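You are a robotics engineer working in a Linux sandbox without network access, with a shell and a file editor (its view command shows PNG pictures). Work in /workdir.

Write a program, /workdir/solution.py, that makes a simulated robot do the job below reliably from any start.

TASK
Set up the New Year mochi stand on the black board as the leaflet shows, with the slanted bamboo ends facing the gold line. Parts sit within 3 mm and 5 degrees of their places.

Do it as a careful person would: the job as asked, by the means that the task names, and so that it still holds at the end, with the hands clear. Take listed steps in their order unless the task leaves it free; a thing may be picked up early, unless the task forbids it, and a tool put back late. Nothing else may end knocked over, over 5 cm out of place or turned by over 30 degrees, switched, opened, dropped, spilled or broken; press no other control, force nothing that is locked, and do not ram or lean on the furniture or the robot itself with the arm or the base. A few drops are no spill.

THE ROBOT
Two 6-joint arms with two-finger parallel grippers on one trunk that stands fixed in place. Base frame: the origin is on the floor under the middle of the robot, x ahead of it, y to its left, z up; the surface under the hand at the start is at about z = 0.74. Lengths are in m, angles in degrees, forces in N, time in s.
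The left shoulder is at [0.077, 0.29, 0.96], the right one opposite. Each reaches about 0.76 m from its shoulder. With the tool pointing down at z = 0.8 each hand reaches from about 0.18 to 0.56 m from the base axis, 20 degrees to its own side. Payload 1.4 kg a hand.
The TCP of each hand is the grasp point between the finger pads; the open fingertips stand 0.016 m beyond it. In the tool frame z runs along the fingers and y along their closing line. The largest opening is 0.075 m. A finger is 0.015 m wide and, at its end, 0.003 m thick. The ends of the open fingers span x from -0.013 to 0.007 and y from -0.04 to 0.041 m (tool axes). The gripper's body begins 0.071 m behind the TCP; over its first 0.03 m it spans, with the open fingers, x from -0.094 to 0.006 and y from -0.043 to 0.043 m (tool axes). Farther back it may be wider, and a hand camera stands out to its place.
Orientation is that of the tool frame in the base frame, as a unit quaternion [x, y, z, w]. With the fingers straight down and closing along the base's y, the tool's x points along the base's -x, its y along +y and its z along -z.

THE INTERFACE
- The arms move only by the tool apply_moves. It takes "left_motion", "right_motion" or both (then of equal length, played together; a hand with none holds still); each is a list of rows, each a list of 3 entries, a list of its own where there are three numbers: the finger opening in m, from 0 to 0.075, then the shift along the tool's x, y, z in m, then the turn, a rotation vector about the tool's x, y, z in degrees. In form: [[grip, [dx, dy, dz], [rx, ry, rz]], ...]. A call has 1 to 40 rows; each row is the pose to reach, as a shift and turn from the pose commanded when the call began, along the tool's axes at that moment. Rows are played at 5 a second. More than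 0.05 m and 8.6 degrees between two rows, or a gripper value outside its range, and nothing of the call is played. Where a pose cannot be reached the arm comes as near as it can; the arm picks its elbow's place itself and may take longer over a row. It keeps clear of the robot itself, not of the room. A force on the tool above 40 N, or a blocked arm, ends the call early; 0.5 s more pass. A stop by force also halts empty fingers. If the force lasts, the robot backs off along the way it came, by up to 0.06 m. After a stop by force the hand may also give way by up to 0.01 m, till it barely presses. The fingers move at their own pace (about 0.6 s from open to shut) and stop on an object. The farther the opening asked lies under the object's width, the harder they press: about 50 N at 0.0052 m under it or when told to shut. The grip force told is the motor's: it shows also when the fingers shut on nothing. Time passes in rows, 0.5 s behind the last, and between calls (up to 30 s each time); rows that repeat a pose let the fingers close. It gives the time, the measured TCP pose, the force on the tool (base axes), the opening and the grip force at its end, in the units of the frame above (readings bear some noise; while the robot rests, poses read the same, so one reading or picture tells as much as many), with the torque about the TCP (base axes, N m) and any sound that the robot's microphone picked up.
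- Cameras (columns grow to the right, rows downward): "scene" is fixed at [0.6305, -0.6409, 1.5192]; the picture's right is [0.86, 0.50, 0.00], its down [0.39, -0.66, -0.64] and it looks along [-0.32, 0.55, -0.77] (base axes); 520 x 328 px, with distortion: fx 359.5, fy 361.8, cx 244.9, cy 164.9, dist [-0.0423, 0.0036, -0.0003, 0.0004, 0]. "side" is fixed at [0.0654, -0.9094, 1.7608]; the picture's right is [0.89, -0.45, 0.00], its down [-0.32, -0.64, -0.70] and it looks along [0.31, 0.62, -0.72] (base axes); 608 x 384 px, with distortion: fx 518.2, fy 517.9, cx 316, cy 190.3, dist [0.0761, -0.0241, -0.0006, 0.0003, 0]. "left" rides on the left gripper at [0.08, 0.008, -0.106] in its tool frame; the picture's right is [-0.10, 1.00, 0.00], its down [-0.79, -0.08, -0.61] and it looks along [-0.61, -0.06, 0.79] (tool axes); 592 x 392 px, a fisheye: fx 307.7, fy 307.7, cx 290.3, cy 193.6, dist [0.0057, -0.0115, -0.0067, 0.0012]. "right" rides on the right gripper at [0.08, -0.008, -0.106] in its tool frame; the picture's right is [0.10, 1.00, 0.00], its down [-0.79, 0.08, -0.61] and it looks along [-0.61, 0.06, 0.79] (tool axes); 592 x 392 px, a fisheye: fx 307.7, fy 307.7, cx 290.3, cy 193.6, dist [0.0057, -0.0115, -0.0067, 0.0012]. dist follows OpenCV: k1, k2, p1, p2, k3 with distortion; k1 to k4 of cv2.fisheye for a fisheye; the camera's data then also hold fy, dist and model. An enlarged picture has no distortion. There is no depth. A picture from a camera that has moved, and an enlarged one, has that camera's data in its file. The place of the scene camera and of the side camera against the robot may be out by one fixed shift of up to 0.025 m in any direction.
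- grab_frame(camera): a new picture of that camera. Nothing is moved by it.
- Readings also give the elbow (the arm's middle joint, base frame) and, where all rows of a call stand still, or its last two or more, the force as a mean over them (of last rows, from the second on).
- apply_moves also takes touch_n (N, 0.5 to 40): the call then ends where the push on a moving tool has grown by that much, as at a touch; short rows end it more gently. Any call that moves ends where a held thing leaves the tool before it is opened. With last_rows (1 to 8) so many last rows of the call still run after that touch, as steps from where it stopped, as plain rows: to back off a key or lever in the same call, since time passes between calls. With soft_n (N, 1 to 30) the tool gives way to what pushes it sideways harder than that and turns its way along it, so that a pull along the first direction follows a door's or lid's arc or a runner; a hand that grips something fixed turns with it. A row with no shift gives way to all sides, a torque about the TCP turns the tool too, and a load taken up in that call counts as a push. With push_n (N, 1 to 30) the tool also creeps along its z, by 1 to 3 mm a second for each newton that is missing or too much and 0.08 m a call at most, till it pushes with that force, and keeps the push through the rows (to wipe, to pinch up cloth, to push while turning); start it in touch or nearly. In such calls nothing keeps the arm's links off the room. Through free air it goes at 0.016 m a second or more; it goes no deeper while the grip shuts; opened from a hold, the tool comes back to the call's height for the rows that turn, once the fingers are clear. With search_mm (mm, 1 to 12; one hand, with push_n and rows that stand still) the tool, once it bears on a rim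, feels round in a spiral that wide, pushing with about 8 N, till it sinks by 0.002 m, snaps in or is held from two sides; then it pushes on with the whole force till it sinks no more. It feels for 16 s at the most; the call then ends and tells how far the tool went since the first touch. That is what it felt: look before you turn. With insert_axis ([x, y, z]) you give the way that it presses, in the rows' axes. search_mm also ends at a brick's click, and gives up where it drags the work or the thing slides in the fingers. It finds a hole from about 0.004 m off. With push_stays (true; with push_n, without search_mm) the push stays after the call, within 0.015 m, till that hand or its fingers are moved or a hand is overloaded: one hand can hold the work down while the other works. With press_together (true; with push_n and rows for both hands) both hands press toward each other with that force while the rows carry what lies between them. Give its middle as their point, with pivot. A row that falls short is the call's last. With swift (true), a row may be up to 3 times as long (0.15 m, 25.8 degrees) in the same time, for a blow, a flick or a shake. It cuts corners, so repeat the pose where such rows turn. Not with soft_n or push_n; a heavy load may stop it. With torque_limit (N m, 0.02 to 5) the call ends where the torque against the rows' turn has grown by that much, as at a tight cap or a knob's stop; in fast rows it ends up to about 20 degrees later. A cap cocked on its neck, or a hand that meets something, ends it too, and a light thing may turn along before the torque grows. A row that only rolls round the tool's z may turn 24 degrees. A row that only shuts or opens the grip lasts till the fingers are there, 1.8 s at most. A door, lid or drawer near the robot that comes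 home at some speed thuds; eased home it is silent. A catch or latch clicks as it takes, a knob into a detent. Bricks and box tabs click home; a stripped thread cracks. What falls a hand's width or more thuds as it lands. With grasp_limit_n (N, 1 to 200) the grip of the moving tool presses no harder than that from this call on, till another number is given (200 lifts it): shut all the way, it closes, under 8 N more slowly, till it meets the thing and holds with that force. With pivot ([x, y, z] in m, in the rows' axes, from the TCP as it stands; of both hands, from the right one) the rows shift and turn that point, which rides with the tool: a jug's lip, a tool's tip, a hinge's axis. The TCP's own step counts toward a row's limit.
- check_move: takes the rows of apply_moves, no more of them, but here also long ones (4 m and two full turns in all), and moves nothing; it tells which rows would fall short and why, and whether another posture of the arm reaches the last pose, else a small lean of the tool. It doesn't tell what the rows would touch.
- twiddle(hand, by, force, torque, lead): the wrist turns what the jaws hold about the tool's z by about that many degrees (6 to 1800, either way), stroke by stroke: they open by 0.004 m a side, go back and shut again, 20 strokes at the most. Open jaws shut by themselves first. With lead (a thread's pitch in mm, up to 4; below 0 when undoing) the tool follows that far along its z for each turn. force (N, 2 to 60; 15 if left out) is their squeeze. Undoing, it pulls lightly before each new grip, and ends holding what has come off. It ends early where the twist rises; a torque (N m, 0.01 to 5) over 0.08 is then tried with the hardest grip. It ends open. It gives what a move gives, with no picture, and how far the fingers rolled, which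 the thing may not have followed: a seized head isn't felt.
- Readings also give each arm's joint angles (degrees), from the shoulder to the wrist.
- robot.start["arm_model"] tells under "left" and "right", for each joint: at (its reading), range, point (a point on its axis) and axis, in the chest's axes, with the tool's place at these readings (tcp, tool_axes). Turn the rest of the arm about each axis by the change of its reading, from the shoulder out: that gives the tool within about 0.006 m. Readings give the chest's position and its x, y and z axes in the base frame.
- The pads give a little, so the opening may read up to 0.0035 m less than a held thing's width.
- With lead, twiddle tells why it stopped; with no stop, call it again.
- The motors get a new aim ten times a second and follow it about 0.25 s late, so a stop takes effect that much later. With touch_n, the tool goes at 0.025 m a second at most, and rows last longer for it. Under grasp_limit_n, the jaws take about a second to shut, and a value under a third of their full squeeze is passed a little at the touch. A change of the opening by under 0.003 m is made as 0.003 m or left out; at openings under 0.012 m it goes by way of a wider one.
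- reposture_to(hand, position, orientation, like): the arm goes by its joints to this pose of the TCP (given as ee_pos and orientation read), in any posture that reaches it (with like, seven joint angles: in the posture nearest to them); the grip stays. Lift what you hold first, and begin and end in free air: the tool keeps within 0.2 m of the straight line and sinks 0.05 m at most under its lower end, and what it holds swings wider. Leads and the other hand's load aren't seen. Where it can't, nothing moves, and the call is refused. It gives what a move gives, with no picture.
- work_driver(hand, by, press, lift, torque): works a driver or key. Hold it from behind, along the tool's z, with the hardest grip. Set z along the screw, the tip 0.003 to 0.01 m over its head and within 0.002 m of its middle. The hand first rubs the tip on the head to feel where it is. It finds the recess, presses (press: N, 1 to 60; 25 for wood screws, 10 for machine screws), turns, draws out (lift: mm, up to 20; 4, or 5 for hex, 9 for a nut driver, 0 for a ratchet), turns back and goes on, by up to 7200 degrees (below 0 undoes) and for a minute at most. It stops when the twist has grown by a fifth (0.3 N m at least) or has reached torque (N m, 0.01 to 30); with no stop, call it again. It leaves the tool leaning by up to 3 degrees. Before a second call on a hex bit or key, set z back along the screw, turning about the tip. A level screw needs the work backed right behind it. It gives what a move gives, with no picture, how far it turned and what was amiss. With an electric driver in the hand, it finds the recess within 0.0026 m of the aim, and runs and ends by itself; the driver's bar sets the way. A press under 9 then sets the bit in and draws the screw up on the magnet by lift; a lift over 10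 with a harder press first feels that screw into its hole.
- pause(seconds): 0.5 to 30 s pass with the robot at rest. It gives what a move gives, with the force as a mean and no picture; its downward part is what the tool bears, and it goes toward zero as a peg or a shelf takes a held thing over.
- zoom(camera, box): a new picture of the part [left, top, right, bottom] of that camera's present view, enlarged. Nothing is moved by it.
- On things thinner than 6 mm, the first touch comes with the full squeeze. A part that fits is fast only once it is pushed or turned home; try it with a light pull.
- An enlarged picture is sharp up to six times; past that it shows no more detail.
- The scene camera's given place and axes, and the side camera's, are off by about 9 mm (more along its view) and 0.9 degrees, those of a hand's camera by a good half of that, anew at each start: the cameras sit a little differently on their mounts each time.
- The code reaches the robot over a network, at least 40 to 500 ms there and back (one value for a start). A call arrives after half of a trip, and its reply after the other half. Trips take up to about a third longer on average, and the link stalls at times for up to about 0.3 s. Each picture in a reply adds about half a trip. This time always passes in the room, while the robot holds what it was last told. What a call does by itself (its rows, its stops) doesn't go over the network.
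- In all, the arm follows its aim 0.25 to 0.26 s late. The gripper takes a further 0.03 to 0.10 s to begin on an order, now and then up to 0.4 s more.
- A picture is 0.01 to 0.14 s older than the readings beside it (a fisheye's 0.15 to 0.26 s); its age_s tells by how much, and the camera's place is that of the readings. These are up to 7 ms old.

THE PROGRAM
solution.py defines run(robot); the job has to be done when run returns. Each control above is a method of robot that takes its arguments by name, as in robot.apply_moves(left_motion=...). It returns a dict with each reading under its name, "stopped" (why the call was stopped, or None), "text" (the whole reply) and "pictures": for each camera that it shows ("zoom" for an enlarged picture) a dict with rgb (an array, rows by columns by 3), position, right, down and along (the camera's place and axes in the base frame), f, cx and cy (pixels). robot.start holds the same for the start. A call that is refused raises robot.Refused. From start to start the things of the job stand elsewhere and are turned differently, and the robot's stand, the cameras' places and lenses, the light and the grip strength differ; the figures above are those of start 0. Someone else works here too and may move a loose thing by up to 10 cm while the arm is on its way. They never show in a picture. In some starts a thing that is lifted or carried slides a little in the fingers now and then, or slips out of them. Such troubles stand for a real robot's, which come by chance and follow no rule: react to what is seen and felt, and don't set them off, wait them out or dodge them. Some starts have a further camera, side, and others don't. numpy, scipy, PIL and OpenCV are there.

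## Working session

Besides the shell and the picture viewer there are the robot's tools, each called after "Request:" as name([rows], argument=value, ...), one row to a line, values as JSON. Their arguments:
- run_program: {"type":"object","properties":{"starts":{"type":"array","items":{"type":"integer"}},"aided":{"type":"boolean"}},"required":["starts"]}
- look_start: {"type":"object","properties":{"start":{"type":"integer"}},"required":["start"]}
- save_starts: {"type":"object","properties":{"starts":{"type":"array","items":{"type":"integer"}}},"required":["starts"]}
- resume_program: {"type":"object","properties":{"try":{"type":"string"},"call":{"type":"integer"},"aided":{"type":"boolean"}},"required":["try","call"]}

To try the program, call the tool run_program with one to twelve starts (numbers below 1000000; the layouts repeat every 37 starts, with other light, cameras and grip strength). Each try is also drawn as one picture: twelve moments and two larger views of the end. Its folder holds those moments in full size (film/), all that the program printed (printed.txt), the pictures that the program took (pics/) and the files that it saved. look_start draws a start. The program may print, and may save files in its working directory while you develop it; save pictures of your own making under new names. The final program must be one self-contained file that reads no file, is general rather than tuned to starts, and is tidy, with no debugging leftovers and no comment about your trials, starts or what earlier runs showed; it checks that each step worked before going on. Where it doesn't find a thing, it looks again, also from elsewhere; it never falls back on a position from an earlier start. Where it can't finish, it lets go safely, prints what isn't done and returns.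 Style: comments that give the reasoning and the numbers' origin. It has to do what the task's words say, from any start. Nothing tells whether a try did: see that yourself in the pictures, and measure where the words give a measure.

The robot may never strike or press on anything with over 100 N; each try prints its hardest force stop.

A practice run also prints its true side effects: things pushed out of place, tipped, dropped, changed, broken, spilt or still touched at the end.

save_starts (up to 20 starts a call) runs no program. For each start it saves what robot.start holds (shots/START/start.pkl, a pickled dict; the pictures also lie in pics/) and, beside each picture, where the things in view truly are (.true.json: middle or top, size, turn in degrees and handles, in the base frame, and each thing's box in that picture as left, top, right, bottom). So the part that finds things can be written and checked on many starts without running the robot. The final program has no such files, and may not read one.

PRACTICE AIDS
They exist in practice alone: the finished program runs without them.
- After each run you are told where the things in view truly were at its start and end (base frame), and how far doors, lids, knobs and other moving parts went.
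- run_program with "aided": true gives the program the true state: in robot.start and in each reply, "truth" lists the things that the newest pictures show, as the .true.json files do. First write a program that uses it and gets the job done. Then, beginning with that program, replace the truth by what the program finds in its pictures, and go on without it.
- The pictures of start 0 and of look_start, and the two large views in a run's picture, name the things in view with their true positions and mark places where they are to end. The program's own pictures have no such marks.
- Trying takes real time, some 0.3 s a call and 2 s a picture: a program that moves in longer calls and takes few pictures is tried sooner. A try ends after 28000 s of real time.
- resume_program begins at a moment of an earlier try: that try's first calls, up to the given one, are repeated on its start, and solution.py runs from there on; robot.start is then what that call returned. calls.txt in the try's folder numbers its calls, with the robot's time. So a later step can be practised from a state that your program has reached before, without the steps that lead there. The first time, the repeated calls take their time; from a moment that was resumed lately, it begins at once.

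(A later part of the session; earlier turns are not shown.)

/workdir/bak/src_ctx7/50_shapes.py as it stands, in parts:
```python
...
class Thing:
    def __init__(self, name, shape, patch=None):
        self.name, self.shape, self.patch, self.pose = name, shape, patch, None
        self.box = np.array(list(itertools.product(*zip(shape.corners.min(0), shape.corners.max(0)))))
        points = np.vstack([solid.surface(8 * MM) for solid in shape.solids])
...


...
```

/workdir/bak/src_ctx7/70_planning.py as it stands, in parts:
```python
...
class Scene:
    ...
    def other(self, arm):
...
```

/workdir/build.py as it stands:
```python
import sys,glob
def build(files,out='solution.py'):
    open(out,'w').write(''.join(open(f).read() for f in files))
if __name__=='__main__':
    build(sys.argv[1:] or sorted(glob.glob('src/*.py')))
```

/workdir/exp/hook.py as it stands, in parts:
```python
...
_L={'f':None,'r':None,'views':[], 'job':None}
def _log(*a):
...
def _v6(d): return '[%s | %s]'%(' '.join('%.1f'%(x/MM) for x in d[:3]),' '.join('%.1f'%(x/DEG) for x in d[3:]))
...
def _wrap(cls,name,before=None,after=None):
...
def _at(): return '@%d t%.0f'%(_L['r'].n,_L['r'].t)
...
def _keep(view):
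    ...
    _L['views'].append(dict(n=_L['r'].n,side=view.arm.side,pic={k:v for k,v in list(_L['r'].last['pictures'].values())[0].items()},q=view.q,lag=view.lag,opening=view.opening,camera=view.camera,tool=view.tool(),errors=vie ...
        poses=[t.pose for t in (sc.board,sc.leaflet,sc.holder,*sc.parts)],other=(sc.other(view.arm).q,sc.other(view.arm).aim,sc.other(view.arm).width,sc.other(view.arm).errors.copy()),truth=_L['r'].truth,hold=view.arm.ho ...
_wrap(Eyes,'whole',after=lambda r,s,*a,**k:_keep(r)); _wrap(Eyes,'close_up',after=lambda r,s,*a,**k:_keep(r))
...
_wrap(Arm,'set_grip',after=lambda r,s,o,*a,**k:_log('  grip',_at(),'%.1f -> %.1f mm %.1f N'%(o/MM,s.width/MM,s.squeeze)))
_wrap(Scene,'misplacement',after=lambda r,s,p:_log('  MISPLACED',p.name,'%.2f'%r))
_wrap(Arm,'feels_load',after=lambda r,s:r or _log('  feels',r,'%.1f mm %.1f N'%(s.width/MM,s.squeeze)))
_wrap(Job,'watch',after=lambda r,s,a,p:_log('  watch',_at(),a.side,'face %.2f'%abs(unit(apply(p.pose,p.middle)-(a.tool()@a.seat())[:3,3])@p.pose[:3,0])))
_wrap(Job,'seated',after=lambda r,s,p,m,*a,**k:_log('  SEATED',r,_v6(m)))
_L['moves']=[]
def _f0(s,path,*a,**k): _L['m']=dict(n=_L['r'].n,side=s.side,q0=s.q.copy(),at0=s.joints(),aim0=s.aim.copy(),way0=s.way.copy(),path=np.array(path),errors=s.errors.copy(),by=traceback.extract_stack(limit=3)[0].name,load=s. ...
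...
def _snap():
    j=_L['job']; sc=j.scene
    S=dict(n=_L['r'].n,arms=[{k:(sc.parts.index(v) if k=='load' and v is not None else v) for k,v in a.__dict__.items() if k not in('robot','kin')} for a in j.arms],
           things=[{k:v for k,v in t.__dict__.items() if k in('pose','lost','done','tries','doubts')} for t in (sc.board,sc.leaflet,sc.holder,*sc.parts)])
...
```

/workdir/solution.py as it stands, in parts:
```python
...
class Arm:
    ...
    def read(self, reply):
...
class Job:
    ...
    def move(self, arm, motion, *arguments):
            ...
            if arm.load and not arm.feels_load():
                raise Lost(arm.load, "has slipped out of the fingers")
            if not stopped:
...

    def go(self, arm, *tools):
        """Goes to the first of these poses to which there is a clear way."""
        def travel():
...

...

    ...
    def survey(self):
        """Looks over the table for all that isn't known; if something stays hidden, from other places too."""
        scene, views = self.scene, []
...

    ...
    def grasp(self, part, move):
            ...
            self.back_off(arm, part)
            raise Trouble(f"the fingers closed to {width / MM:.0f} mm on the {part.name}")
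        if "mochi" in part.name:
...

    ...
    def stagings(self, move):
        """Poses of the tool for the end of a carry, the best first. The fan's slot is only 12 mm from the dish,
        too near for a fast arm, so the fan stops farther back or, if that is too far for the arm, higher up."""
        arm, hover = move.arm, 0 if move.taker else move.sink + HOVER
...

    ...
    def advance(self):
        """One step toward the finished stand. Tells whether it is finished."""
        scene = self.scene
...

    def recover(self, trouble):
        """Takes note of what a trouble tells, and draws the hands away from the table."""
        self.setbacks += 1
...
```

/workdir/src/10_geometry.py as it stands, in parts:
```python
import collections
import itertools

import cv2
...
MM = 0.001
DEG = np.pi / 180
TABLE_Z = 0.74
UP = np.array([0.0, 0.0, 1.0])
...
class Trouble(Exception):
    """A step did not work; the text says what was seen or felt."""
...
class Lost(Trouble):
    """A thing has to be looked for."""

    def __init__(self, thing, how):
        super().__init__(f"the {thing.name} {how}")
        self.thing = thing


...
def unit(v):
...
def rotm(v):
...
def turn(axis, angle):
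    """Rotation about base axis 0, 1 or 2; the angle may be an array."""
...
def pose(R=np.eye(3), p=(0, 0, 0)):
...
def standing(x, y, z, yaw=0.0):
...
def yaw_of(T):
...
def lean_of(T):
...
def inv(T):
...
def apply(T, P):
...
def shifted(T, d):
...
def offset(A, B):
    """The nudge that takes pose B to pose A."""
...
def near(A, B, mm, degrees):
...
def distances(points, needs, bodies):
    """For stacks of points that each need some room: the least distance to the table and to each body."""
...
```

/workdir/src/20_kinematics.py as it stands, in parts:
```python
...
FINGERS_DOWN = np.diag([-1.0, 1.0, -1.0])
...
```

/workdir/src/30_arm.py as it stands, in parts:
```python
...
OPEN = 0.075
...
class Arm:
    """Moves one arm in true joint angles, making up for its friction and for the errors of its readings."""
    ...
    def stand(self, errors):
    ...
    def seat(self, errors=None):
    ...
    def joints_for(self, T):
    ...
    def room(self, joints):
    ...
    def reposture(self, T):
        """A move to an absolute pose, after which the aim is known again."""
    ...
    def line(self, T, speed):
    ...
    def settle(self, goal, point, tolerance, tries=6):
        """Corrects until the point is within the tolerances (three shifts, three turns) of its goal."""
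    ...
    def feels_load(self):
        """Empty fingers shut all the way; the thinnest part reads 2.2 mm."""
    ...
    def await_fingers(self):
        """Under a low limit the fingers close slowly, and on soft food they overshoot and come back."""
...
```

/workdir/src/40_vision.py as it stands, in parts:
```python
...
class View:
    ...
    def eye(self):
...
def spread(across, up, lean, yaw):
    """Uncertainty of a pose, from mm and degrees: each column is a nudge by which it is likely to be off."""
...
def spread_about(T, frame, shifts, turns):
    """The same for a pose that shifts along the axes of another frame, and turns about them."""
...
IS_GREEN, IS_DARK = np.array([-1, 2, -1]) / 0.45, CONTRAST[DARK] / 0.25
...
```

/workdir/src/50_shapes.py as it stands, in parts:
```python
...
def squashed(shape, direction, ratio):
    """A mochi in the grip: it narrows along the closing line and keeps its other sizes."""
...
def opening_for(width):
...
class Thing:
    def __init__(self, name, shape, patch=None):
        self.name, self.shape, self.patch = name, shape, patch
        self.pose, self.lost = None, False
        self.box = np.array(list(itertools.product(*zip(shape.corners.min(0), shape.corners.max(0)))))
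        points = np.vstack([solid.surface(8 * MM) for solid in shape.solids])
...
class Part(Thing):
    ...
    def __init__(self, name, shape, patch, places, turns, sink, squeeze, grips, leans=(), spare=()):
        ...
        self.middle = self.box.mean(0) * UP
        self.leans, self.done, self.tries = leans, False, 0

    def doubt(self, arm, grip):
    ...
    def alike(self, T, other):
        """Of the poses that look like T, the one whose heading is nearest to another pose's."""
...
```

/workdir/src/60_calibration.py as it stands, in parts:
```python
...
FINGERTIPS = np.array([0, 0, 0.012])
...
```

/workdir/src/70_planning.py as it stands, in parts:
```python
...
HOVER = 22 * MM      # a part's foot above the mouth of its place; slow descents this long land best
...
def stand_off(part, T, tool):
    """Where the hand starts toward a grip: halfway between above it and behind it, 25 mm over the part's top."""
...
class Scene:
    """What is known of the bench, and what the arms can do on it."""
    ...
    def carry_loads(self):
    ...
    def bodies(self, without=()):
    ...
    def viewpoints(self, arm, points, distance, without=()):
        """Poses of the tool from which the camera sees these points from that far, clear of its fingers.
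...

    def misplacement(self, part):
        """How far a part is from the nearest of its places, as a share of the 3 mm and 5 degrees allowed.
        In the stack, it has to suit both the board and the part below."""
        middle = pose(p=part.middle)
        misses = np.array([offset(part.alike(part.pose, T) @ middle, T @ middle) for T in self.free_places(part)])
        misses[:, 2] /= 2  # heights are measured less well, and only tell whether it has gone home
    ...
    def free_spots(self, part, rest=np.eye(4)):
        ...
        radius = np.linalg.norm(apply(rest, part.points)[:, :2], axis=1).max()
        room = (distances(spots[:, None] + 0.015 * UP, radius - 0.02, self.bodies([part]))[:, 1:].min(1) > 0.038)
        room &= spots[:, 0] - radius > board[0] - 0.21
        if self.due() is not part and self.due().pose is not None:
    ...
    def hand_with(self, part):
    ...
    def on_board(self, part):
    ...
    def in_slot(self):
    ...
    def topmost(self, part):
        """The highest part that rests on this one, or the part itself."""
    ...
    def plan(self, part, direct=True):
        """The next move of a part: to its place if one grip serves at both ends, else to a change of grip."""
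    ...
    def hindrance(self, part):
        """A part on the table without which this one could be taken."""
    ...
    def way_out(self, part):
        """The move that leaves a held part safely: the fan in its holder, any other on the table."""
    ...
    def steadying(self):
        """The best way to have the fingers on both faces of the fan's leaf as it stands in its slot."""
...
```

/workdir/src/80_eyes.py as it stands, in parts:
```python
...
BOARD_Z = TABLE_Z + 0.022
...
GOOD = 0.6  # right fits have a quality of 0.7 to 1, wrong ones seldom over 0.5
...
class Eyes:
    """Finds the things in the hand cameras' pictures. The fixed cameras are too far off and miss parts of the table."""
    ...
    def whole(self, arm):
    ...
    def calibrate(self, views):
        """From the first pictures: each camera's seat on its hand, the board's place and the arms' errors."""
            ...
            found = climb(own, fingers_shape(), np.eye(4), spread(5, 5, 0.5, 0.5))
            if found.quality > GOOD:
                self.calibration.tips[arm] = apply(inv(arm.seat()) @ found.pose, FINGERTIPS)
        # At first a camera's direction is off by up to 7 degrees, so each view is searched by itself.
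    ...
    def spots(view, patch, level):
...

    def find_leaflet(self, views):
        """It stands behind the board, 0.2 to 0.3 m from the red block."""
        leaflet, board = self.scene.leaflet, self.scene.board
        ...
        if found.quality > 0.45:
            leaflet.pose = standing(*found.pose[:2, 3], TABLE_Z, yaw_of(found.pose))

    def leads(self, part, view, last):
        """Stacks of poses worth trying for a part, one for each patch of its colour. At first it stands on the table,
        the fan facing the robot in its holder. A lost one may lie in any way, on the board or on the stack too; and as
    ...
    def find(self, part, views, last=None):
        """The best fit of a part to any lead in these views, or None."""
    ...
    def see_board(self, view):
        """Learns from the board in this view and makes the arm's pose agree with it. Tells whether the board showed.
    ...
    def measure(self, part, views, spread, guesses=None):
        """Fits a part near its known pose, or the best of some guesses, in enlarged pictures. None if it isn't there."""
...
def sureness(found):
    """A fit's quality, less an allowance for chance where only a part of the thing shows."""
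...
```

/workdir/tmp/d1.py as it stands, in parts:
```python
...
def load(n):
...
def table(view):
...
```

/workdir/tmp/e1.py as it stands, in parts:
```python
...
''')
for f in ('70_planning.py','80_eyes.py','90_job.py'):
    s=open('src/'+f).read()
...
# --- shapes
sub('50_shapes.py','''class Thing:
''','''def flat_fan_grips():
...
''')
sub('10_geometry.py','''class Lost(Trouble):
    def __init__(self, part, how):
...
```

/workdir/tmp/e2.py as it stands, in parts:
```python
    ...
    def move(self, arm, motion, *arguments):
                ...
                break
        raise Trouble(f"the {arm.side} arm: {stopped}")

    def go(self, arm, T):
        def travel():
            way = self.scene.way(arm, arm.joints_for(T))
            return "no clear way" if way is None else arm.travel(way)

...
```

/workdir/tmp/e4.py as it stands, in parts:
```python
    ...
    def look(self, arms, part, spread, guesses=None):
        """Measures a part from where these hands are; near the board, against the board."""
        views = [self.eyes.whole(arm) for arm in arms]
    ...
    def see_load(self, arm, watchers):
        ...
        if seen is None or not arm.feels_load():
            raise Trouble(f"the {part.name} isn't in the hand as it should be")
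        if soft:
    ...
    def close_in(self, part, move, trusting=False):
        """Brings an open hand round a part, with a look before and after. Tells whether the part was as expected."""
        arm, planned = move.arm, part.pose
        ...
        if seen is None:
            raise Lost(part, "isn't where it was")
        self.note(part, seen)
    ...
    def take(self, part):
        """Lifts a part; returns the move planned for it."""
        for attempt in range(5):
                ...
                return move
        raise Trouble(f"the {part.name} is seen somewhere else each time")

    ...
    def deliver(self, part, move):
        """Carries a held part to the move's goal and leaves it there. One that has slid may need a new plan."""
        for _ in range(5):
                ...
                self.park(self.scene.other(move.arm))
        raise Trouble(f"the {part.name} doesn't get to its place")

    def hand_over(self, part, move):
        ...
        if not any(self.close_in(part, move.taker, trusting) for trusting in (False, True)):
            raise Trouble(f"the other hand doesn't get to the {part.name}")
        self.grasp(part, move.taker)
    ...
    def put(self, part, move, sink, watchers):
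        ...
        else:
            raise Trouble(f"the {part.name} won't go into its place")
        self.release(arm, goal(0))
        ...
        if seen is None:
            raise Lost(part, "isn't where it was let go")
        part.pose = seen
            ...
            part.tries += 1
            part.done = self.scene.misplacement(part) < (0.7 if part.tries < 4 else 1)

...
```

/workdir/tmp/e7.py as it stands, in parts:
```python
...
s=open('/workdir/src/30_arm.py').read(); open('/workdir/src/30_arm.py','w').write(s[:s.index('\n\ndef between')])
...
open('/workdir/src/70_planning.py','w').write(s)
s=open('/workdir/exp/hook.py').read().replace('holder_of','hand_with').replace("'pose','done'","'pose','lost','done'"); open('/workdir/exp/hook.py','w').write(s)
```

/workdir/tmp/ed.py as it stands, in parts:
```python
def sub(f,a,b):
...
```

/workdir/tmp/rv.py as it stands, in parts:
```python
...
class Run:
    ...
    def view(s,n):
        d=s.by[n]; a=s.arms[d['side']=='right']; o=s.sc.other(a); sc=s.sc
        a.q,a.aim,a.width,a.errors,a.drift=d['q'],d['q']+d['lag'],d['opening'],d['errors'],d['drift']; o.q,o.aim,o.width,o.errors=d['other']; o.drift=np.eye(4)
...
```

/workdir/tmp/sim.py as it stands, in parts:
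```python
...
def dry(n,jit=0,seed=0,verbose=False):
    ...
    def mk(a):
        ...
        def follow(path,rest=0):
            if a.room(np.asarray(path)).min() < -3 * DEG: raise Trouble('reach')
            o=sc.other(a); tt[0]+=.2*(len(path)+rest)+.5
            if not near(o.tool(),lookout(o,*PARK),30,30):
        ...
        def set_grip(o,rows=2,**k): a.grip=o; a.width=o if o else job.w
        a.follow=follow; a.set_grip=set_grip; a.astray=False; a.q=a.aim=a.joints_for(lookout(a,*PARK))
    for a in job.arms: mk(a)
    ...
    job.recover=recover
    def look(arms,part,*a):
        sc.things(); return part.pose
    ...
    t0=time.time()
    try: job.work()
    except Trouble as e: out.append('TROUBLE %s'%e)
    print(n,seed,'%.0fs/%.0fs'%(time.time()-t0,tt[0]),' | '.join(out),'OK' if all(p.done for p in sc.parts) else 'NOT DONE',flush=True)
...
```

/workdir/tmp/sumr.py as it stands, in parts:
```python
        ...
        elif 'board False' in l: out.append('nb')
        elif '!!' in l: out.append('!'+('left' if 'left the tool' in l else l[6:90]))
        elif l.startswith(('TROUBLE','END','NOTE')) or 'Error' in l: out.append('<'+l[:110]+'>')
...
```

```bash
cd /workdir && export PYTHONPATH=$PYTHONPATH:/workdir/tmp && python3 - <<'E'
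from ed import sub
sub('70_planning.py','''        room = (distances(spots[:, None] + 0.015 * UP, radius - 0.02, self.bodies([part]))[:, 1:].min(1) > 0.038)
''','''        room = distances(spots[:, None] + 0.015 * UP, radius, self.bodies([part]))[:, 1:].min(1) > 0.018
''')
sub('exp/hook.py',"other=(sc.other(view.arm).q,sc.other(view.arm).aim,sc.other(view.arm).width,sc.other(view.arm).errors.copy())","other=(view.arm.other.q,view.arm.other.aim,view.arm.other.width,view.arm.other.errors.copy())")
sub('exp/hook.py',"if k not in('robot','kin')","if k not in('robot','kin','other')")
sub('tmp/sim.py','o=sc.other(a)','o=a.other'); sub('tmp/rv.py','o=s.sc.other(a)','o=a.other')
E
cat > src/90_job.py <<'E'


# ---------------------------------------------------------------- the job

# Poses of the tool as (ahead, outward, height, heading inward, lean), well above all that stands on the table.
PARK = 0.22, 0.52, 0.99, -50, 0
TOURS = ([(0.30, 0.44, 0.99, -10, 5), (0.36, 0.38, 1.0, 0, 27), (0.36, 0.12, 1.0, 15, 27), (0.31, 0.16, 0.99, 10, 5)],
         [(0.26, 0.30, 0.98, 25, -5), (0.38, 0.24, 1.02, -30, 25), (0.38, 0.42, 1.02, 35, 25), (0.27, 0.05, 0.98, -15, 0)])
ACCEPTED = 0.72  # of the 3 mm and 5 degrees allowed; the rest is left for the error of measuring, up to 0.8 mm
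LET_GO = 3 * MM  # over its place, for a part that needs no pushing in: the arm's corrections must not drag it
CAGE = 3.5 * MM  # the fan's play between the fingers as it is let go


def lookout(arm, ahead, outward, height, heading, lean):
    R = turn(2, arm.kin.sign * heading * DEG) @ turn(1, -lean * DEG) @ FINGERS_DOWN
    return pose(R, (ahead, -arm.kin.sign * outward, height))


def tolerances(x, y, z, degrees):
    return np.array([x * MM, y * MM, z * MM] + [degrees * DEG] * 3)


class Job:
    def __init__(self, robot):
        self.arms = [Arm(robot, side) for side in ("left", "right")]
        self.scene = Scene(self.arms)
        self.eyes = Eyes(robot, self.scene)
        self.troubles = Trouble, robot.Refused
        self.setbacks = 0  # since a part was last taken up

    # Getting about

    def move(self, arm, motion, *arguments):
        """Runs a motion. A soft load that settles in the grip is taken for a lost one; if it is still there, the motion goes on."""
        for _ in range(3):
            stopped = motion(*arguments)
            self.scene.carry_loads()
            if stopped and "left the tool" in stopped:
                arm.await_fingers()
            for hand in self.arms:
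                if hand.load and not hand.feels_load():
                    raise Lost(hand.load, "has slipped out of the fingers")
            if not stopped:
                return
            if "left the tool" not in stopped:
                break
        raise Trouble(f"the {arm.side} arm: {stopped}")

    def go(self, arm, *tools):
        """Goes to the first of these poses to which there is a clear way."""
        def travel():
            way = next(filter(None, (self.scene.way(arm, arm.joints_for(T)) for T in tools)), None)
            return arm.travel(*way) if way else "no clear way"

        if arm.astray:
            arm.reposture(arm.tool())
        arm.drift = np.eye(4)
        self.move(arm, travel)

    def go_to_look(self, arm, *tools):
        arm.grip = arm.grip if arm.load else OPEN
        self.go(arm, *tools)

    def go_to_best(self, arm, viewpoints):
        self.go_to_look(arm, *(T for _, T in sorted(viewpoints, key=lambda viewpoint: viewpoint[0])[:10]))

    def park(self, arm):
        if np.linalg.norm(offset(arm.tool(), lookout(arm, *PARK))[:3]) > 0.03:
            self.go(arm, lookout(arm, *PARK))

    # Looking round

    def tour(self, poses):
        views = []
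        for arm in self.arms:
            self.park(arm.other)
            for where in poses:
                self.go_to_look(arm, lookout(arm, *where))
                views.append(self.eyes.whole(arm))
        return views

    def survey(self):
        """Looks over the table for all that isn't known; if something stays hidden, from other places too."""
        scene, views = self.scene, []
        for poses in TOURS:
            views += self.tour(poses)
            if scene.board.pose is None and not self.eyes.calibrate(views):
                continue
            if scene.leaflet.pose is None:
                self.eyes.find_leaflet(views)
            # The plainest colours first: what is known can't be taken for something else.
            for part in sorted(scene.parts, key=lambda part: part.patch.colour is IS_DARK):
                found = part.pose is None and self.eyes.find(part, views)
                if found:
                    self.note(part, found.pose)
            if all(thing.pose is not None for thing in (scene.leaflet, *scene.parts)):
                return
        for thing in scene.board, scene.leaflet, scene.due():
            if thing.pose is None:
                self.setbacks += 2
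                raise Trouble(f"the {thing.name} is nowhere to be seen")

    def note(self, part, T):
        part.pose, part.lost, hand = T, False, self.scene.hand_with(part)
        if hand:
            hand.hold = inv(hand.tool()) @ T
        elif part is self.scene.fan and lean_of(T) < 15 * DEG and not self.scene.on_board(part):
            self.scene.holder.pose = standing(*T[:2, 3], TABLE_Z, yaw_of(T))

    def find_again(self, part):
        """Looks from above, with one hand and then the other, round the place where a lost part was last."""
        last = apply(part.pose, part.middle)
        part.pose = None
        for arm in sorted(self.arms, key=lambda arm: arm.kin.sign * last[1]):
            self.park(arm.other)
            places = self.scene.viewpoints(arm, np.array([[*last[:2], BOARD_Z]]), 0.36)
            places = [(cost + lean_of(-T), T) for cost, T in places if T[2, 3] > 0.95]
            if places:
                self.go_to_best(arm, places)
                found = self.eyes.find(part, [self.eyes.whole(arm)], last)
                if found and sureness(found) > GOOD:
                    return self.note(part, found.pose)

    def watch(self, arm, part):
        """Brings a free hand's camera before a part, and before the face of the fan, whose own hand sees it edge-on."""
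        points = apply(part.pose, part.points[::len(part.points) // 24 + 1])
        facing = 3 * part.pose[:3, 0] * (part is self.scene.fan)
        self.go_to_best(arm, [(cost - abs(unit(points.mean(0) - (T @ arm.seat())[:3, 3]) @ facing), T)
                              for distance in (0.23, 0.3) for cost, T in self.scene.viewpoints(arm, points, distance, [part])])

    def look(self, arms, part, spread, guesses=None, needs_board=False):
        """Measures a part from where these hands are; near the board, against the board."""
        views = [self.eyes.whole(arm) for arm in arms]
        if self.scene.on_board(part) and not any([self.eyes.see_board(view) for view in views]) and needs_board:
            raise Lost(self.scene.board, "doesn't show where it was")
        return self.eyes.measure(part, views, spread, None if guesses is None else guesses(part.pose))

    def see_load(self, arm, watchers):
        """Measures how a hand holds its load, which may have slid down by some 16 mm and tipped between the pads.
        Tells whether it was seen."""
        part, tool, known = arm.load, arm.tool(), arm.hold
        if part.sink:
            # A posy's stalks are in the hand's shadow and the fan is flat between the pads, so these keep their heading.
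            likely = spread(2, 3, 3, 0.7 if part.turns == 1 else 3)
        else:
            pads = pose(np.c_[np.cross(tool[:3, 1], UP), tool[:3, 1], UP], apply(tool, FINGERTIPS * 2 / 3))
            arm.hold = arm.first_hold
            likely = spread_about(tool @ arm.hold, pads, (1.2, 0.5, 2.5), (4, 3, 3 if part.turns == 1 else 1))
        if "mochi" in part.name:
            narrowing = (arm.width + 2 * MM) / np.ptp(part.box[:, 0])  # the pads give by 2 mm
            part.shape = squashed(part.free_shape, inv(arm.hold)[:3, 1], narrowing)
        try:
            seen = self.look(watchers, part, likely, lambda T: [shifted(T, -drop * MM * UP) for drop in (0, 8, 16)], True)
        finally:
            arm.hold = known
        if seen is not None and not part.sink and watchers == [arm]:
            # A round outline tells its direction well but not its distance; that follows from its sliding only downward.
            middle, expected = apply(seen, part.middle), apply(arm.tool() @ arm.first_hold, part.middle)
            sight = middle - (arm.tool() @ arm.seat())[:3, 3]
            seen = shifted(seen, sight * ((expected - middle)[:2] @ sight[:2]) / (sight[:2] @ sight[:2]))
        self.note(part, arm.tool() @ known if seen is None else seen)
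        return seen is not None

    # Taking

    def close_in(self, part, move, trusting=False):
        """Brings an open hand round a part, with a look before and after. Tells whether the part was as expected."""
        arm, planned, is_fan = move.arm, part.pose, part is self.scene.fan
        arm.grip = opening_for(move.width)
        self.go(arm, stand_off(part, part.pose, part.pose @ move.grip))
        # From afar, the heading of a posy or of the orange is easily mistaken; edge-on, the fan's can't be bettered.
        yaws = range(0, 360, 30) if part.turns == 1 and not is_fan else [0]
        lean = 0.7 if lean_of(planned) < 4 * DEG else 5
        seen = self.look([arm], part, spread(3, 2, lean, 1.5 if is_fan else 10),
                         lambda T: [T @ standing(0, 0, 0, yaw * DEG) for yaw in yaws])
        if seen is None:
            raise Lost(part, "isn't where it was")
        self.note(part, seen)
        if not near(seen, planned, 8, 8):
            return False
        self.move(arm, arm.approach, part.pose @ move.grip)
        seen = self.look([arm], part, spread(1.5, 1.5, 0.7, 1))
        if seen is not None and near(seen, part.pose, 5, 8):
            self.note(part, seen)
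        elif not trusting:
            self.back_off(arm, part)
            return False
        return True

    def back_off(self, arm, part):
        self.move(arm, arm.line, stand_off(part, part.pose, arm.tool()), 0.05)

    def grasp(self, part, move):
        arm = move.arm
        arm.settle(part.pose @ move.grip, FINGERTIPS, tolerances(2, 2, 1.7, 4), 3)
        if part.squeeze < 7:  # from close by, the fingers meet soft food more slowly
            arm.set_grip(move.width + 4 * MM, grasp_limit_n=part.squeeze)
        arm.set_grip(0, 3, grasp_limit_n=part.squeeze)
        if part.squeeze < 7:
            arm.await_fingers()
        if not (arm.feels_load() and 0.7 * move.width - 2 * MM < arm.width < move.width + 4 * MM):
            width = arm.width
            arm.set_grip(opening_for(move.width))
            self.back_off(arm, part)
            raise Trouble(f"the fingers closed to {width / MM:.0f} mm on the {part.name}")
        # The fingers centre the part between them, and lay the fan flat.
        hold = inv(arm.tool()) @ part.pose
        if part is self.scene.fan:
            hold = pose(rotm(np.cross((hold @ move.grip)[:3, 1], (0, 1, 0)))) @ hold
        arm.hold = arm.first_hold = shifted(hold, (0, -(hold @ move.grip)[1, 3], 0))
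        arm.load, arm.span, part.done, self.setbacks = part, move.width, False, 0

    def take(self, part, direct):
        """Lifts a part; returns the move planned for it."""
        for attempt in range(5):
            move = self.scene.plan(part, direct)
            arm = move.arm
            self.park(arm.other)
            try:
                if self.close_in(part, move, trusting=attempt >= 2):  # from the grip, the hand may hide too much of it
                    self.grasp(part, move)
                    self.move(arm, arm.line, shifted(arm.tool(), (0.045 if part is self.scene.fan else 0.03) * UP), 0.04)
                    return move
            except self.troubles:
                part.doubt(arm, move.grip)
                raise
        raise Lost(part, "is seen somewhere else each time")

    # Putting

    def deliver(self, part, move, direct):
        """Carries a held part to the move's goal and leaves it there. One that has slid may need a new plan."""
        for _ in range(5):
            arm = move.arm
            self.park(arm.other)
            self.go(arm, *self.stagings(move))
            watchers = [arm]
            if part is self.scene.fan or not self.see_load(arm, watchers):
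                self.watch(arm.other, part)
                watchers = [arm.other] if move.taker else [arm, arm.other]
                if not self.see_load(arm, watchers) and (move.sink or move.taker):
                    raise Trouble(f"the {part.name} isn't in the hand as it should be")
            if not near(inv(arm.hold), move.grip, 7, 6):
                move = self.scene.plan(part, direct)
            elif move.taker:
                self.hand_over(part, move)
                move = self.scene.plan(part)
            else:
                self.put(part, move, watchers)
                return self.check(part, watchers)
        raise Trouble(f"the {part.name} doesn't get to its place")

    def stagings(self, move):
        """Poses of the tool for the end of a carry, the best first. The fan's slot is only 12 mm from the dish,
        too near for a fast arm, so the fan stops farther back or, if that is too far for the arm, higher up."""
        arm, hover = move.arm, 0 if move.taker else move.sink + HOVER
        shifts = [(0.012, 0, hover), (0, 0, hover + 0.07)] if arm.load is self.scene.fan and move.sink else []
        tools = [shifted(move.goal, shift) @ inv(arm.hold) for shift in shifts + [(0, 0, hover)]]
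        tools = [T for T in tools if arm.room(arm.joints_for(T)) > 0]
        return sorted(tools, key=lambda T: -min(arm.room(arm.joints_for(T)), 14 * DEG))

    def hand_over(self, part, move):
        if not any(self.close_in(part, move.taker, trusting) for trusting in (False, True)):
            raise Trouble(f"the other hand doesn't get to the {part.name}")
        self.grasp(part, move.taker)
        self.release(move.arm)

    def put(self, part, move, watchers):
        """Lowers a held part onto or into the move's goal, and lets go once it is there."""
        arm, sink, board = move.arm, move.sink, self.scene.board
        place = inv(board.pose) @ move.goal
        across = 0.7 if sink or self.scene.on_board(part) else 5
        tolerance = tolerances(across, across, 3 if sink else 1.7, 2)

        def goal(height):
            return shifted(board.pose @ place, height * UP)

        def tool(height):
            return goal(height) @ inv(arm.hold)

        def miss(height):
            return offset(arm.tool() @ arm.hold, goal(height))

        for leeway in 2, 2, 3, 5:
            for _ in range(2):
                if not near(arm.tool(), tool(sink + HOVER), 5, 4):
                    self.move(arm, arm.line, tool(sink + HOVER), 0.03)
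                    self.see_load(arm, watchers)
            if sink:
                self.move(arm, arm.approach, tool(sink + 6 * MM))
                if miss(sink)[2] > MM:
                    arm.settle(tool(max(miss(0)[2], sink + 3 * MM)), arm.hold[:3, 3], tolerance, 4)
                self.move(arm, arm.line, tool(-4 * MM), 0.01)
                if miss(0)[2] > 1.6 * MM:
                    self.move(arm, arm.stir, tool(-6 * MM))
                self.see_load(arm, watchers)
                arrived = miss(0)[2] < 2.6 * MM  # the ledges in the mouths hold a part 4 mm up or more
            else:
                self.move(arm, arm.approach, tool(LET_GO + MM))
                arm.settle(tool(LET_GO), arm.hold[:3, 3], tolerance, 4)
                arrived = np.all(np.abs(miss(LET_GO)) < leeway * tolerance)
            if arrived:
                return self.release(arm, goal(0))
        self.move(arm, arm.line, tool(sink + HOVER), 0.03)
        raise Trouble(f"the {part.name} won't go into its place")

    def release(self, arm, T=None):
        """The fan balances on a foot 4 mm thick, so it comes to rest between the fingers before they open wide."""
        part, arm.load = arm.load, None
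        part.pose, part.shape = part.pose if T is None else T, part.free_shape
        if part is self.scene.fan:
            arm.set_grip(arm.span + CAGE, 6)
        arm.set_grip(opening_for(arm.span))
        self.back_off(arm, part)

    def steady_fan(self):
        """Tipped by over 1.3 degrees, the fan falls against the side of its slot. Nearly shut fingers stand it up again."""
        fan, move = self.scene.fan, self.scene.steadying()
        arm = move.arm
        self.park(arm.other)
        if self.close_in(fan, move, trusting=True):
            arm.settle(move.goal @ move.grip, FINGERTIPS, tolerances(0.7, 5, 5, 3), 5)
            arm.set_grip(move.width + CAGE, 8)
            arm.set_grip(opening_for(move.width))
            fan.pose = move.goal
            self.back_off(arm, fan)
        self.watch(arm.other, fan)
        self.check(fan, self.arms)

    # Checking

    def check(self, part, watchers):
        """Measures a part that has been let go. After three tries the margin is given up, after six the trying."""
        seen = self.look(watchers, part, spread(2, 1.5, 1.5, 3))
        if seen is None:
            raise Lost(part, "isn't where it was let go")
        self.note(part, seen)
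        if self.scene.on_board(part) and part is self.scene.due():
            part.tries += 1
            part.done = self.scene.misplacement(part) < (ACCEPTED if part.tries < 4 else 1 if part.tries < 7 else 3)

    def inspect(self):
        """A last look at the stand from both sides, and a closer one at what seems amiss. Tells whether all is in place."""
        scene = self.scene
        points = np.array([apply(part.pose, part.middle) for part in scene.parts])
        for arm in self.arms:
            self.park(arm)
        for arm in self.arms:
            self.go_to_best(arm, [(cost - 2 * lean_of(-T), T) for cost, T in scene.viewpoints(arm, points, 0.28, scene.parts)
                                  if arm.kin.sign * (scene.board.pose - T @ arm.seat())[1, 3] > 0.12])
        views = [self.eyes.whole(arm) for arm in self.arms]
        for view in views:
            self.eyes.see_board(view)
        doubtful = [part for part in scene.parts if not self.stays(part, self.eyes.measure(part, views, spread(2, 1.5, 1.5, 3)))]
        for part in doubtful:
            arm = self.arms[int(part.pose[1, 3] < 0)]
            self.park(arm.other)
            self.watch(arm, part)
            seen = self.look([arm], part, spread(3, 1.5, 1.5, 5))
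            if not self.stays(part, seen):
                part.done = False
                if seen is None:
                    raise Lost(part, "is no longer in its place")
                self.note(part, seen)
        return scene.due() is None

    def stays(self, part, seen):
        """Whether a placed part is still in its place. Little shows of one that carries others; they speak for it."""
        if seen is None:
            return self.scene.topmost(part) is not part
        return part.tries >= 7 or self.scene.misplacement(part, seen) < 1

    # The whole job

    def advance(self):
        """One step toward the finished stand. Tells whether it is finished."""
        scene, due = self.scene, self.scene.due()
        held = next((arm.load for arm in self.arms if arm.load), None)
        lost = next((part for part in scene.parts if part.lost and part.pose is not None), None)
        if scene.board.pose is None or scene.leaflet.pose is None:
            self.survey()
        elif held:
            direct = held is due and self.setbacks < 2
            self.deliver(held, scene.plan(held, direct), direct)
        elif lost:
            self.find_again(lost)
        elif due is None:
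            return self.inspect()
        elif due.pose is None:
            self.survey()
        elif due is scene.fan and scene.in_slot() and due.tries % 3:
            self.steady_fan()
        else:
            part = scene.topmost(due)
            try:
                move = self.take(part, part is due)
            except NoGrip:
                part = scene.hindrance(part)
                move = self.take(part, False)
            self.deliver(part, move, part is due)
        return False

    def recover(self, trouble):
        """Takes note of what a trouble tells, and draws the hands away from the table."""
        scene = self.scene
        self.setbacks += 1
        lost = trouble.thing if isinstance(trouble, Lost) else None
        if lost is scene.board and scene.due() is scene.parts[0]:  # with parts on it, it can only have been hidden
            scene.board.pose = None
        elif lost in scene.parts and not scene.hand_with(lost):
            lost.lost, lost.done = True, False
        for arm in self.arms:
            if arm.load and not arm.feels_load():
                arm.load.lost, arm.load.shape, arm.load = True, arm.load.free_shape, None
            T = shifted(arm.tool(), 0.03 * (UP if arm.load else unit(UP - arm.tool()[:3, 2])))
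            if arm.tool()[2, 3] < 0.9 and arm.room(arm.joints_for(T)) > 0:
                arm.line(T, 0.04)

    def set_down(self, arm):
        """Leaves a part that can't be placed where it is safe or, if it can't get there, on whatever is under it."""
        part = arm.load
        with contextlib.suppress(*self.troubles):
            move = self.scene.way_out(part)
            self.go(arm, *self.stagings(move))
            self.put(part, move, [arm])
        if arm.load:
            heights = np.arange(0, 0.3, 2 * MM)
            gaps = distances(apply(part.pose, part.points) - heights[:, None, None] * UP, 0, self.scene.bodies([part]))
            arm.line(shifted(arm.tool(), -heights[np.argmax(gaps.min(1) < 0)] * UP), 0.02)
            self.release(arm)

    def work(self):
        """Does the job, or as much of it as it can, and clears the hands. Returns what isn't done."""
        finished, reason = False, "too many tries"
        for _ in range(60):
            try:
                finished = self.advance()
            except self.troubles as trouble:
                reason = str(trouble)
                with contextlib.suppress(*self.troubles):
                    self.recover(trouble)
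            if finished or self.setbacks > 5:
                break
        for arm in sorted(self.arms, key=lambda arm: arm.load is not None):
            with contextlib.suppress(*self.troubles):
                if arm.load:
                    self.set_down(arm)
                self.park(arm)
        left = [part.name for part in self.scene.parts if not part.done or part.tries >= 7]
        return [f"not in its place: {', '.join(left)}"] * bool(left) + [f"not finished: {reason}"] * (not finished)


def run(robot):
    print("; ".join(Job(robot).work()) or "The mochi stand is set up.")
E
python3 - <<'E'
import sys; sys.path.insert(0,'tmp')
from ed import sub
sub('10_geometry.py','import collections\n','import collections\nimport contextlib\n')
sub('70_planning.py','''    def misplacement(self, part):
        """How far a part is from the nearest of its places, as a share of the 3 mm and 5 degrees allowed.''','''    def misplacement(self, part, seen):
        """How far a part seen there is from the nearest of its places, as a share of the 3 mm and 5 degrees allowed.''')
sub('70_planning.py','part.alike(part.pose, T) @ middle','part.alike(seen, T) @ middle')
sub('90_job.py','self.scene.misplacement(part) <','self.scene.misplacement(part, seen) <')
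sub('exp/hook.py',"lambda r,s,p:_log('  MISPLACED'","lambda r,s,p,*a:_log('  MISPLACED'")
sub('exp/hook.py',"_wrap(Job,'seated',after=lambda r,s,p,m,*a,**k:_log('  SEATED',r,_v6(m)))\n","_wrap(Job,'release',before=lambda s,a,T=None:T is not None and _log('  SEATED',_v6(offset(a.tool()@a.hold,T))))\n_wrap(Job,'steady_fan',before=lambda s:_log('NOTE steady'))\n")
E
cat tmp/q4.py | head -30; cat dev.py | head -40
```

```text
from q3 import *
sc=scene(1); L,R=sc.arms
for a in (L,R): a.errors=np.zeros(30)
def segs(a,qq):
    T,P,_=a.kin.links(qq)
    return dict(upper=(P[1],P[2]),fore=(P[2],P[3]),wrist=(P[3],P[4]),roll=(P[4],apply(T,np.array([-0.044,0,-0.1]))))
def groups(a,qq,g):
    T=a.kin.forward(qq); S={k:('seg',np.linspace(*v,25)) for k,v in segs(a,qq).items()}
    S['fing']=('sol',np.vstack([apply(T@pose(p=(0,s*g/2,0)),FP[i]) for i,s in enumerate((1,-1))]))
    S['palm']=('sol',apply(T,PP)); S['cam']=('sol',apply(T,CP)); return S
FP=[np.vstack([s.surface(5*MM) for s in f]) for f in FINGERS]; PP=PALM[0].surface(8*MM); CP=CAMERA[0].surface(8*MM)
from scipy.spatial import cKDTree
def pairs(ql,qr,gl,gr):
    A,B=groups(L,ql,gl),groups(R,qr,gr); out={}
    for b,(_,pb) in B.items():
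        t=cKDTree(pb)
        for a,(_,pa) in A.items():
            k=tuple(sorted((a,b))); out[k]=min(out.get(k,9),t.query(pa)[0].min())
    return out
if __name__=='__main__':
  clear=[];hit=[]
  for d in D:
    if d['kind']==2: continue
    H=[h for h in d['hits'] if 'other arm' in h[3]]
    if len(H)!=len(d['hits']): continue
    first=min([int(h[2]) for h in H],default=41)
    if first>8:
        clear.append(pairs(d['PL'][first-2],d['PR'][first-2],d['gl'],d['gr']))
    if 13<first<41: hit.append(pairs(d['PL'][first-1],d['PR'][first-1],d['gl'],d['gr']))
  pickle.dump((clear,hit),open('tmp/ch.pkl','wb'))
import pickle,glob,sys,time,json,os
import numpy as np
np.set_printoptions(precision=3,suppress=True,linewidth=200)
from mont import mont
for _f in sorted(glob.glob('/workdir/src/*.py')): exec(compile(open(_f).read(),_f,'exec'))
class Stub:
    Refused=ZeroDivisionError
    def __init__(s,start): s.start=start
def load_start(n): return pickle.load(open(f'/workdir/shots/{n}/start.pkl','rb'))
def draw(view,items,scale=2,rad=1.0):
    im=cv2.resize(np.ascontiguousarray(view.rgb[...,::-1]),None,fx=scale,fy=scale,interpolation=cv2.INTER_CUBIC)
    for shape,T in items:
        s=Sighting(view,shape,T,np.zeros((6,6)))
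        if s.count<12: continue
        f,c=s.nearest()
        for uv,ok in zip(s.uv,(c>.3)&(np.abs(f)<1)):
            cv2.circle(im,tuple(np.round(((uv+.5)*scale-.5)*16).astype(int)),int(16*rad),(255,255,0) if ok else (255,0,255),-1,cv2.LINE_AA,4)
    return im
def crop(im,view,shape,T,scale=2,pad=25):
    uv=view.project(apply(T,shape.corners))*scale; a=np.maximum(uv.min(0)-pad,0).astype(int); b=(uv.max(0)+pad).astype(int)
    return im[a[1]:b[1],a[0]:b[0]]
def fitsize(im,n):
    k=n/max(im.shape[:2]); return cv2.resize(im,None,fx=k,fy=k,interpolation=cv2.INTER_AREA if k<1 else cv2.INTER_CUBIC)
```

```bash
cd /workdir && export PYTHONPATH=$PYTHONPATH:/workdir/tmp && python3 - <<'E'
from ed import sub
sub('90_job.py','''        """Measures a part from where these hands are; near the board, against the board."""
        views = [self.eyes.whole(arm) for arm in arms]
        if self.scene.on_board(part) and not any([self.eyes.see_board(view) for view in views]) and needs_board:
            raise Lost(self.scene.board, "doesn't show where it was")
        return self.eyes.measure(part, views, spread, None if guesses is None else guesses(part.pose))
''','''        """Measures a part from where these hands are; over the board, against the board. None if it doesn't show."""
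        views = [self.eyes.whole(arm) for arm in arms]
        if self.scene.on_board(part):
            views = [view for view in views if self.eyes.see_board(view)] or ([] if needs_board else views)
        return self.eyes.measure(part, views, spread, guesses and guesses(part.pose)) if views else None
''')
sub('90_job.py','''        try:
            seen = self.look(watchers, part, likely, lambda T: [shifted(T, -drop * MM * UP) for drop in (0, 8, 16)], True)
        finally:
            arm.hold = known
''','''        seen = self.look(watchers, part, likely, lambda T: [shifted(T, -drop * MM * UP) for drop in (0, 8, 16)],
                         needs_board=arm in watchers)
''')
sub('90_job.py','''                    raise Trouble(f"the {part.name} isn't in the hand as it should be")
''','''                    if part is self.scene.parts[0]:  # while the board is bare, it may have been moved
                        self.scene.board.pose = None
                    raise Trouble(f"the {part.name} or its place doesn't show as it should")
''')
sub('90_job.py','''        seen = self.look(watchers, part, spread(2, 1.5, 1.5, 3))
        if seen is None:
            raise Lost(part, "isn't where it was let go")
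''','''        seen = self.look(watchers, part, spread(2, 1.5, 1.5, 3), needs_board=True)
        if seen is None:
            self.watch(watchers[0], part)
            seen = self.look(watchers[:1], part, spread(3, 1.5, 3, 5), needs_board=True)
        if seen is None:
            raise Lost(part, "isn't where it was let go")
''')
sub('90_job.py','''        if seen is None:
            return self.scene.topmost(part) is not part
        return part.tries >= 7 or self.scene.misplacement(part, seen) < 1
''','''        covered = self.scene.topmost(part) is not part
        if seen is None:
            return covered
        return self.scene.misplacement(part, seen) < (3 if part.tries >= 7 else 1.5 if covered else 1)
''')
sub('90_job.py','''        scene = self.scene
        self.setbacks += 1
        lost = trouble.thing if isinstance(trouble, Lost) else None
        if lost is scene.board and scene.due() is scene.parts[0]:  # with parts on it, it can only have been hidden
            scene.board.pose = None
        elif lost in scene.parts and not scene.hand_with(lost):
            lost.lost, lost.done = True, False
''','''        self.setbacks += 1
        if isinstance(trouble, Lost) and not self.scene.hand_with(trouble.part):
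            trouble.part.lost, trouble.part.done = True, False
''')
sub('10_geometry.py','''    """A thing has to be looked for."""

    def __init__(self, thing, how):
        super().__init__(f"the {thing.name} {how}")
        self.thing = thing
''','''    """A part has to be looked for."""

    def __init__(self, part, how):
        super().__init__(f"the {part.name} {how}")
        self.part = part
''')
sub('50_shapes.py','''        self.name, self.shape, self.patch = name, shape, patch
        self.pose, self.lost = None, False
''','''        self.name, self.shape, self.patch, self.pose = name, shape, patch, None
''')
sub('50_shapes.py','self.leans, self.done, self.tries = leans, False, 0','self.leans, self.done, self.lost, self.tries = leans, False, False, 0')
sub('90_job.py','''            if scene.leaflet.pose is None:
                self.eyes.find_leaflet(views)
''','''            if scene.leaflet.pose is None:
                self.eyes.find_leaflet(views, poses is TOURS[-1])
''')
sub('90_job.py','''        for thing in scene.board, scene.leaflet, scene.due():''','''        for thing in scene.board, scene.due():''')
sub('90_job.py','''        if scene.board.pose is None or scene.leaflet.pose is None:''','''        if scene.board.pose is None:''')
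sub('80_eyes.py','''    def find_leaflet(self, views):
        """It stands behind the board, 0.2 to 0.3 m from the red block."""''','''    def find_leaflet(self, views, last_look):
        """It stands behind the board, 0.2 to 0.3 m from the red block. It matters only as something to keep off,
        so if it doesn't show even at the last look, the hands keep off the nearest of these places."""''')
sub('80_eyes.py','''            leaflet.pose = standing(*found.pose[:2, 3], TABLE_Z, yaw_of(found.pose))
''','''            leaflet.pose = standing(*found.pose[:2, 3], TABLE_Z, yaw_of(found.pose))
        elif last_look:
            leaflet.pose = board.pose @ standing(0.2, 0, TABLE_Z - BOARD_Z)
''')
sub('80_eyes.py','''            if found.quality > GOOD:
                self.calibration.tips''','''            if found.quality > GOOD and not arm.load:
                self.calibration.tips''')
sub('tmp/sim.py','a.follow=follow;','a.await_fingers=lambda:None; a.follow=follow;')
sub('tmp/sim.py','def look(arms,part,*a):','def look(arms,part,*a,**k):')
sub('tmp/sim.py','''    try: job.work()
''','''    try: out+=job.work()
''')
E
(python3 tmp/sim.py 0 1 2 3 4 5 6 7 8 9 > tmp/o1.txt 2>&1 &  python3 tmp/sim.py 10 11 12 13 14 15 16 17 18 19 > tmp/o2.txt 2>&1; wait); cat tmp/o1.txt tmp/o2.txt | sed 's/| face [0-9.]* //g' | cut -c1-260
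```

```text
0 0 13s/214s pedl 0.3 | disr 0.1 | larr 0.9 | smar 0.7 | orar 0.8 | fanr 0.3 | posl 1.3 | posr 0.5 OK
1 0 11s/262s pedl 0.2 | disl 0.1 | larr 1.1 | smar 0.8 | oral 0.9 | fanHr 3.0 | fanl 0.4 | posl 0.5 | posr 0.6 OK
2 0 11s/250s pedl 0.3 | disl 0.2 | larr 1.0 | smar 0.7 | orar 0.5 | fanHr 2.9 | fanl 0.4 | posl 1.2 | posr 0.6 OK
3 0 13s/212s pedl 0.2 | disl 0.1 | larr 1.0 | smar 0.8 | orar 0.6 | fanr 0.3 | posl 0.5 | posr 1.1 OK
4 0 16s/251s pedr 0.2 | disl 0.2 | larr 1.0 | smar 0.7 | orar 0.8 | fanl 1.3 | pos*l 1.7 | posl 0.5 | posr 1.3 OK
5 0 11s/274s pedr 0.2 | disl 0.4 | larr 1.0 | smar 0.7 | orar 2.0 | fanHr 4.2 | fanl 1.0 | tight | posl 0.6 | pos*r 1.8 | posr 0.5 OK
6 0 12s/251s pedl 0.9 | disl 0.1 | larr 1.1 | smar 0.8 | orar 0.6 | fanHr 3.0 | fanl 0.4 | posl 1.2 | posr 0.5 OK
7 0 18s/226s pedl 0.2 | disl 0.1 | larr 0.9 | smar 0.7 | orar 1.3 | fanr 0.3 | posr 1.3 | posl 0.7 OK
8 0 12s/221s pedr 0.2 | disl 0.2 | larr 1.0 | smar 0.7 | orar 0.5 | fanr 0.4 | posl 0.5 | posr 0.6 OK
9 0 17s/242s pedl 0.2 | disl 0.1 | larr 1.0 | smar 0.7 | orar 0.5 | fanr 0.5 | posr 0.5 | pos*r 1.7 | posl 0.5 OK
10 0 13s/216s pedl 0.3 | disl 0.2 | larr 0.9 | smar 0.7 | orar 0.5 | fanr 0.7 | posl 0.5 | posr 0.9 OK
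11 0 11s/245s pedl 0.3 | disl 0.1 | larr 1.0 | smar 0.7 | orar 0.7 | fanHr 2.8 | fanl 0.4 | tight | posl 0.5 | posr 2.5 OK
12 0 16s/291s pedl 0.2 | disl 0.1 | larr 1.1 | smal 0.7 | oral 0.7 | fanHr 3.0 | fanl 0.4 | posl 1.0 | pos*r 1.7 | posl 0.5 OK
13 0 18s/269s pedl 0.2 | disl 0.1 | larr 0.9 | smar 0.7 | orar 0.6 | fanHr 3.9 | fanl 0.3 | pos*l 1.7 | posl 0.5 | posr 1.7 OK
14 0 16s/245s pedr 0.2 | disl 0.1 | larr 1.7 | smar 0.7 | orar 0.5 | fanr 0.4 | posr 1.9 | pos*r 1.7 | posl 0.5 OK
15 0 11s/270s pedr 0.2 | disl 0.4 | larr 1.0 | smar 0.7 | orar 0.5 | fanHr 3.0 | fanl 1.0 | tight | posl 0.6 | pos*r 1.7 | posr 0.5 OK
16 0 18s/244s pedl 0.2 | disl 0.1 | larr 1.5 | tight | smar 0.7 | orar 1.1 | fanr 0.4 | pos*l 1.7 | posl 0.5 | posr 0.5 OK
17 0 15s/254s pedl 0.2 | disl 0.1 | larr 1.0 | smar 0.7 | orar 0.8 | fanHr 2.9 | fanl 0.4 | tight | posr 1.0 | tight | posl 0.6 OK
18 0 10s/251s pedl 0.2 | disl 0.2 | larr 1.0 | smal 0.7 | oral 0.7 | fanr 0.6 | posl 0.6 | pos*r 1.9 | posr 0.5 OK
19 0 10s/236s pedl 0.2 | disl 0.2 | larl 1.0 | smal 0.7 | oral 0.8 | fanl 0.9 | posl 0.5 | pos*r 1.7 | posr 0.5 OK
```

```bash
cd /workdir && cat >> exp/hook.py <<'E'
def _peek(s,o,*a,**k):
    sc=_L['job'].scene
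    if sc.fan.pose is not None and sc.due() is sc.fan and sc.on_board(sc.fan) and o>0:
        t=[t for t in _L['r'].grab_frame(camera=s.other.side).get('truth') or [] if t['name']=='paper fan']
        _log('  PEEK fan tilt',t and (t[0]['tilt'],t[0]['centre']))
_wrap(Arm,'set_grip',after=_peek)
_wrap(Arm,'await_fingers',after=lambda r,s:_log('  await',_at(),'%.1f mm %.1f N'%(s.width/MM,s.squeeze)))
E
python3 build.py src/*.py exp/hook.py && python3 -c "import ast;ast.parse(open('solution.py').read())"
```

```text
(no output)
```

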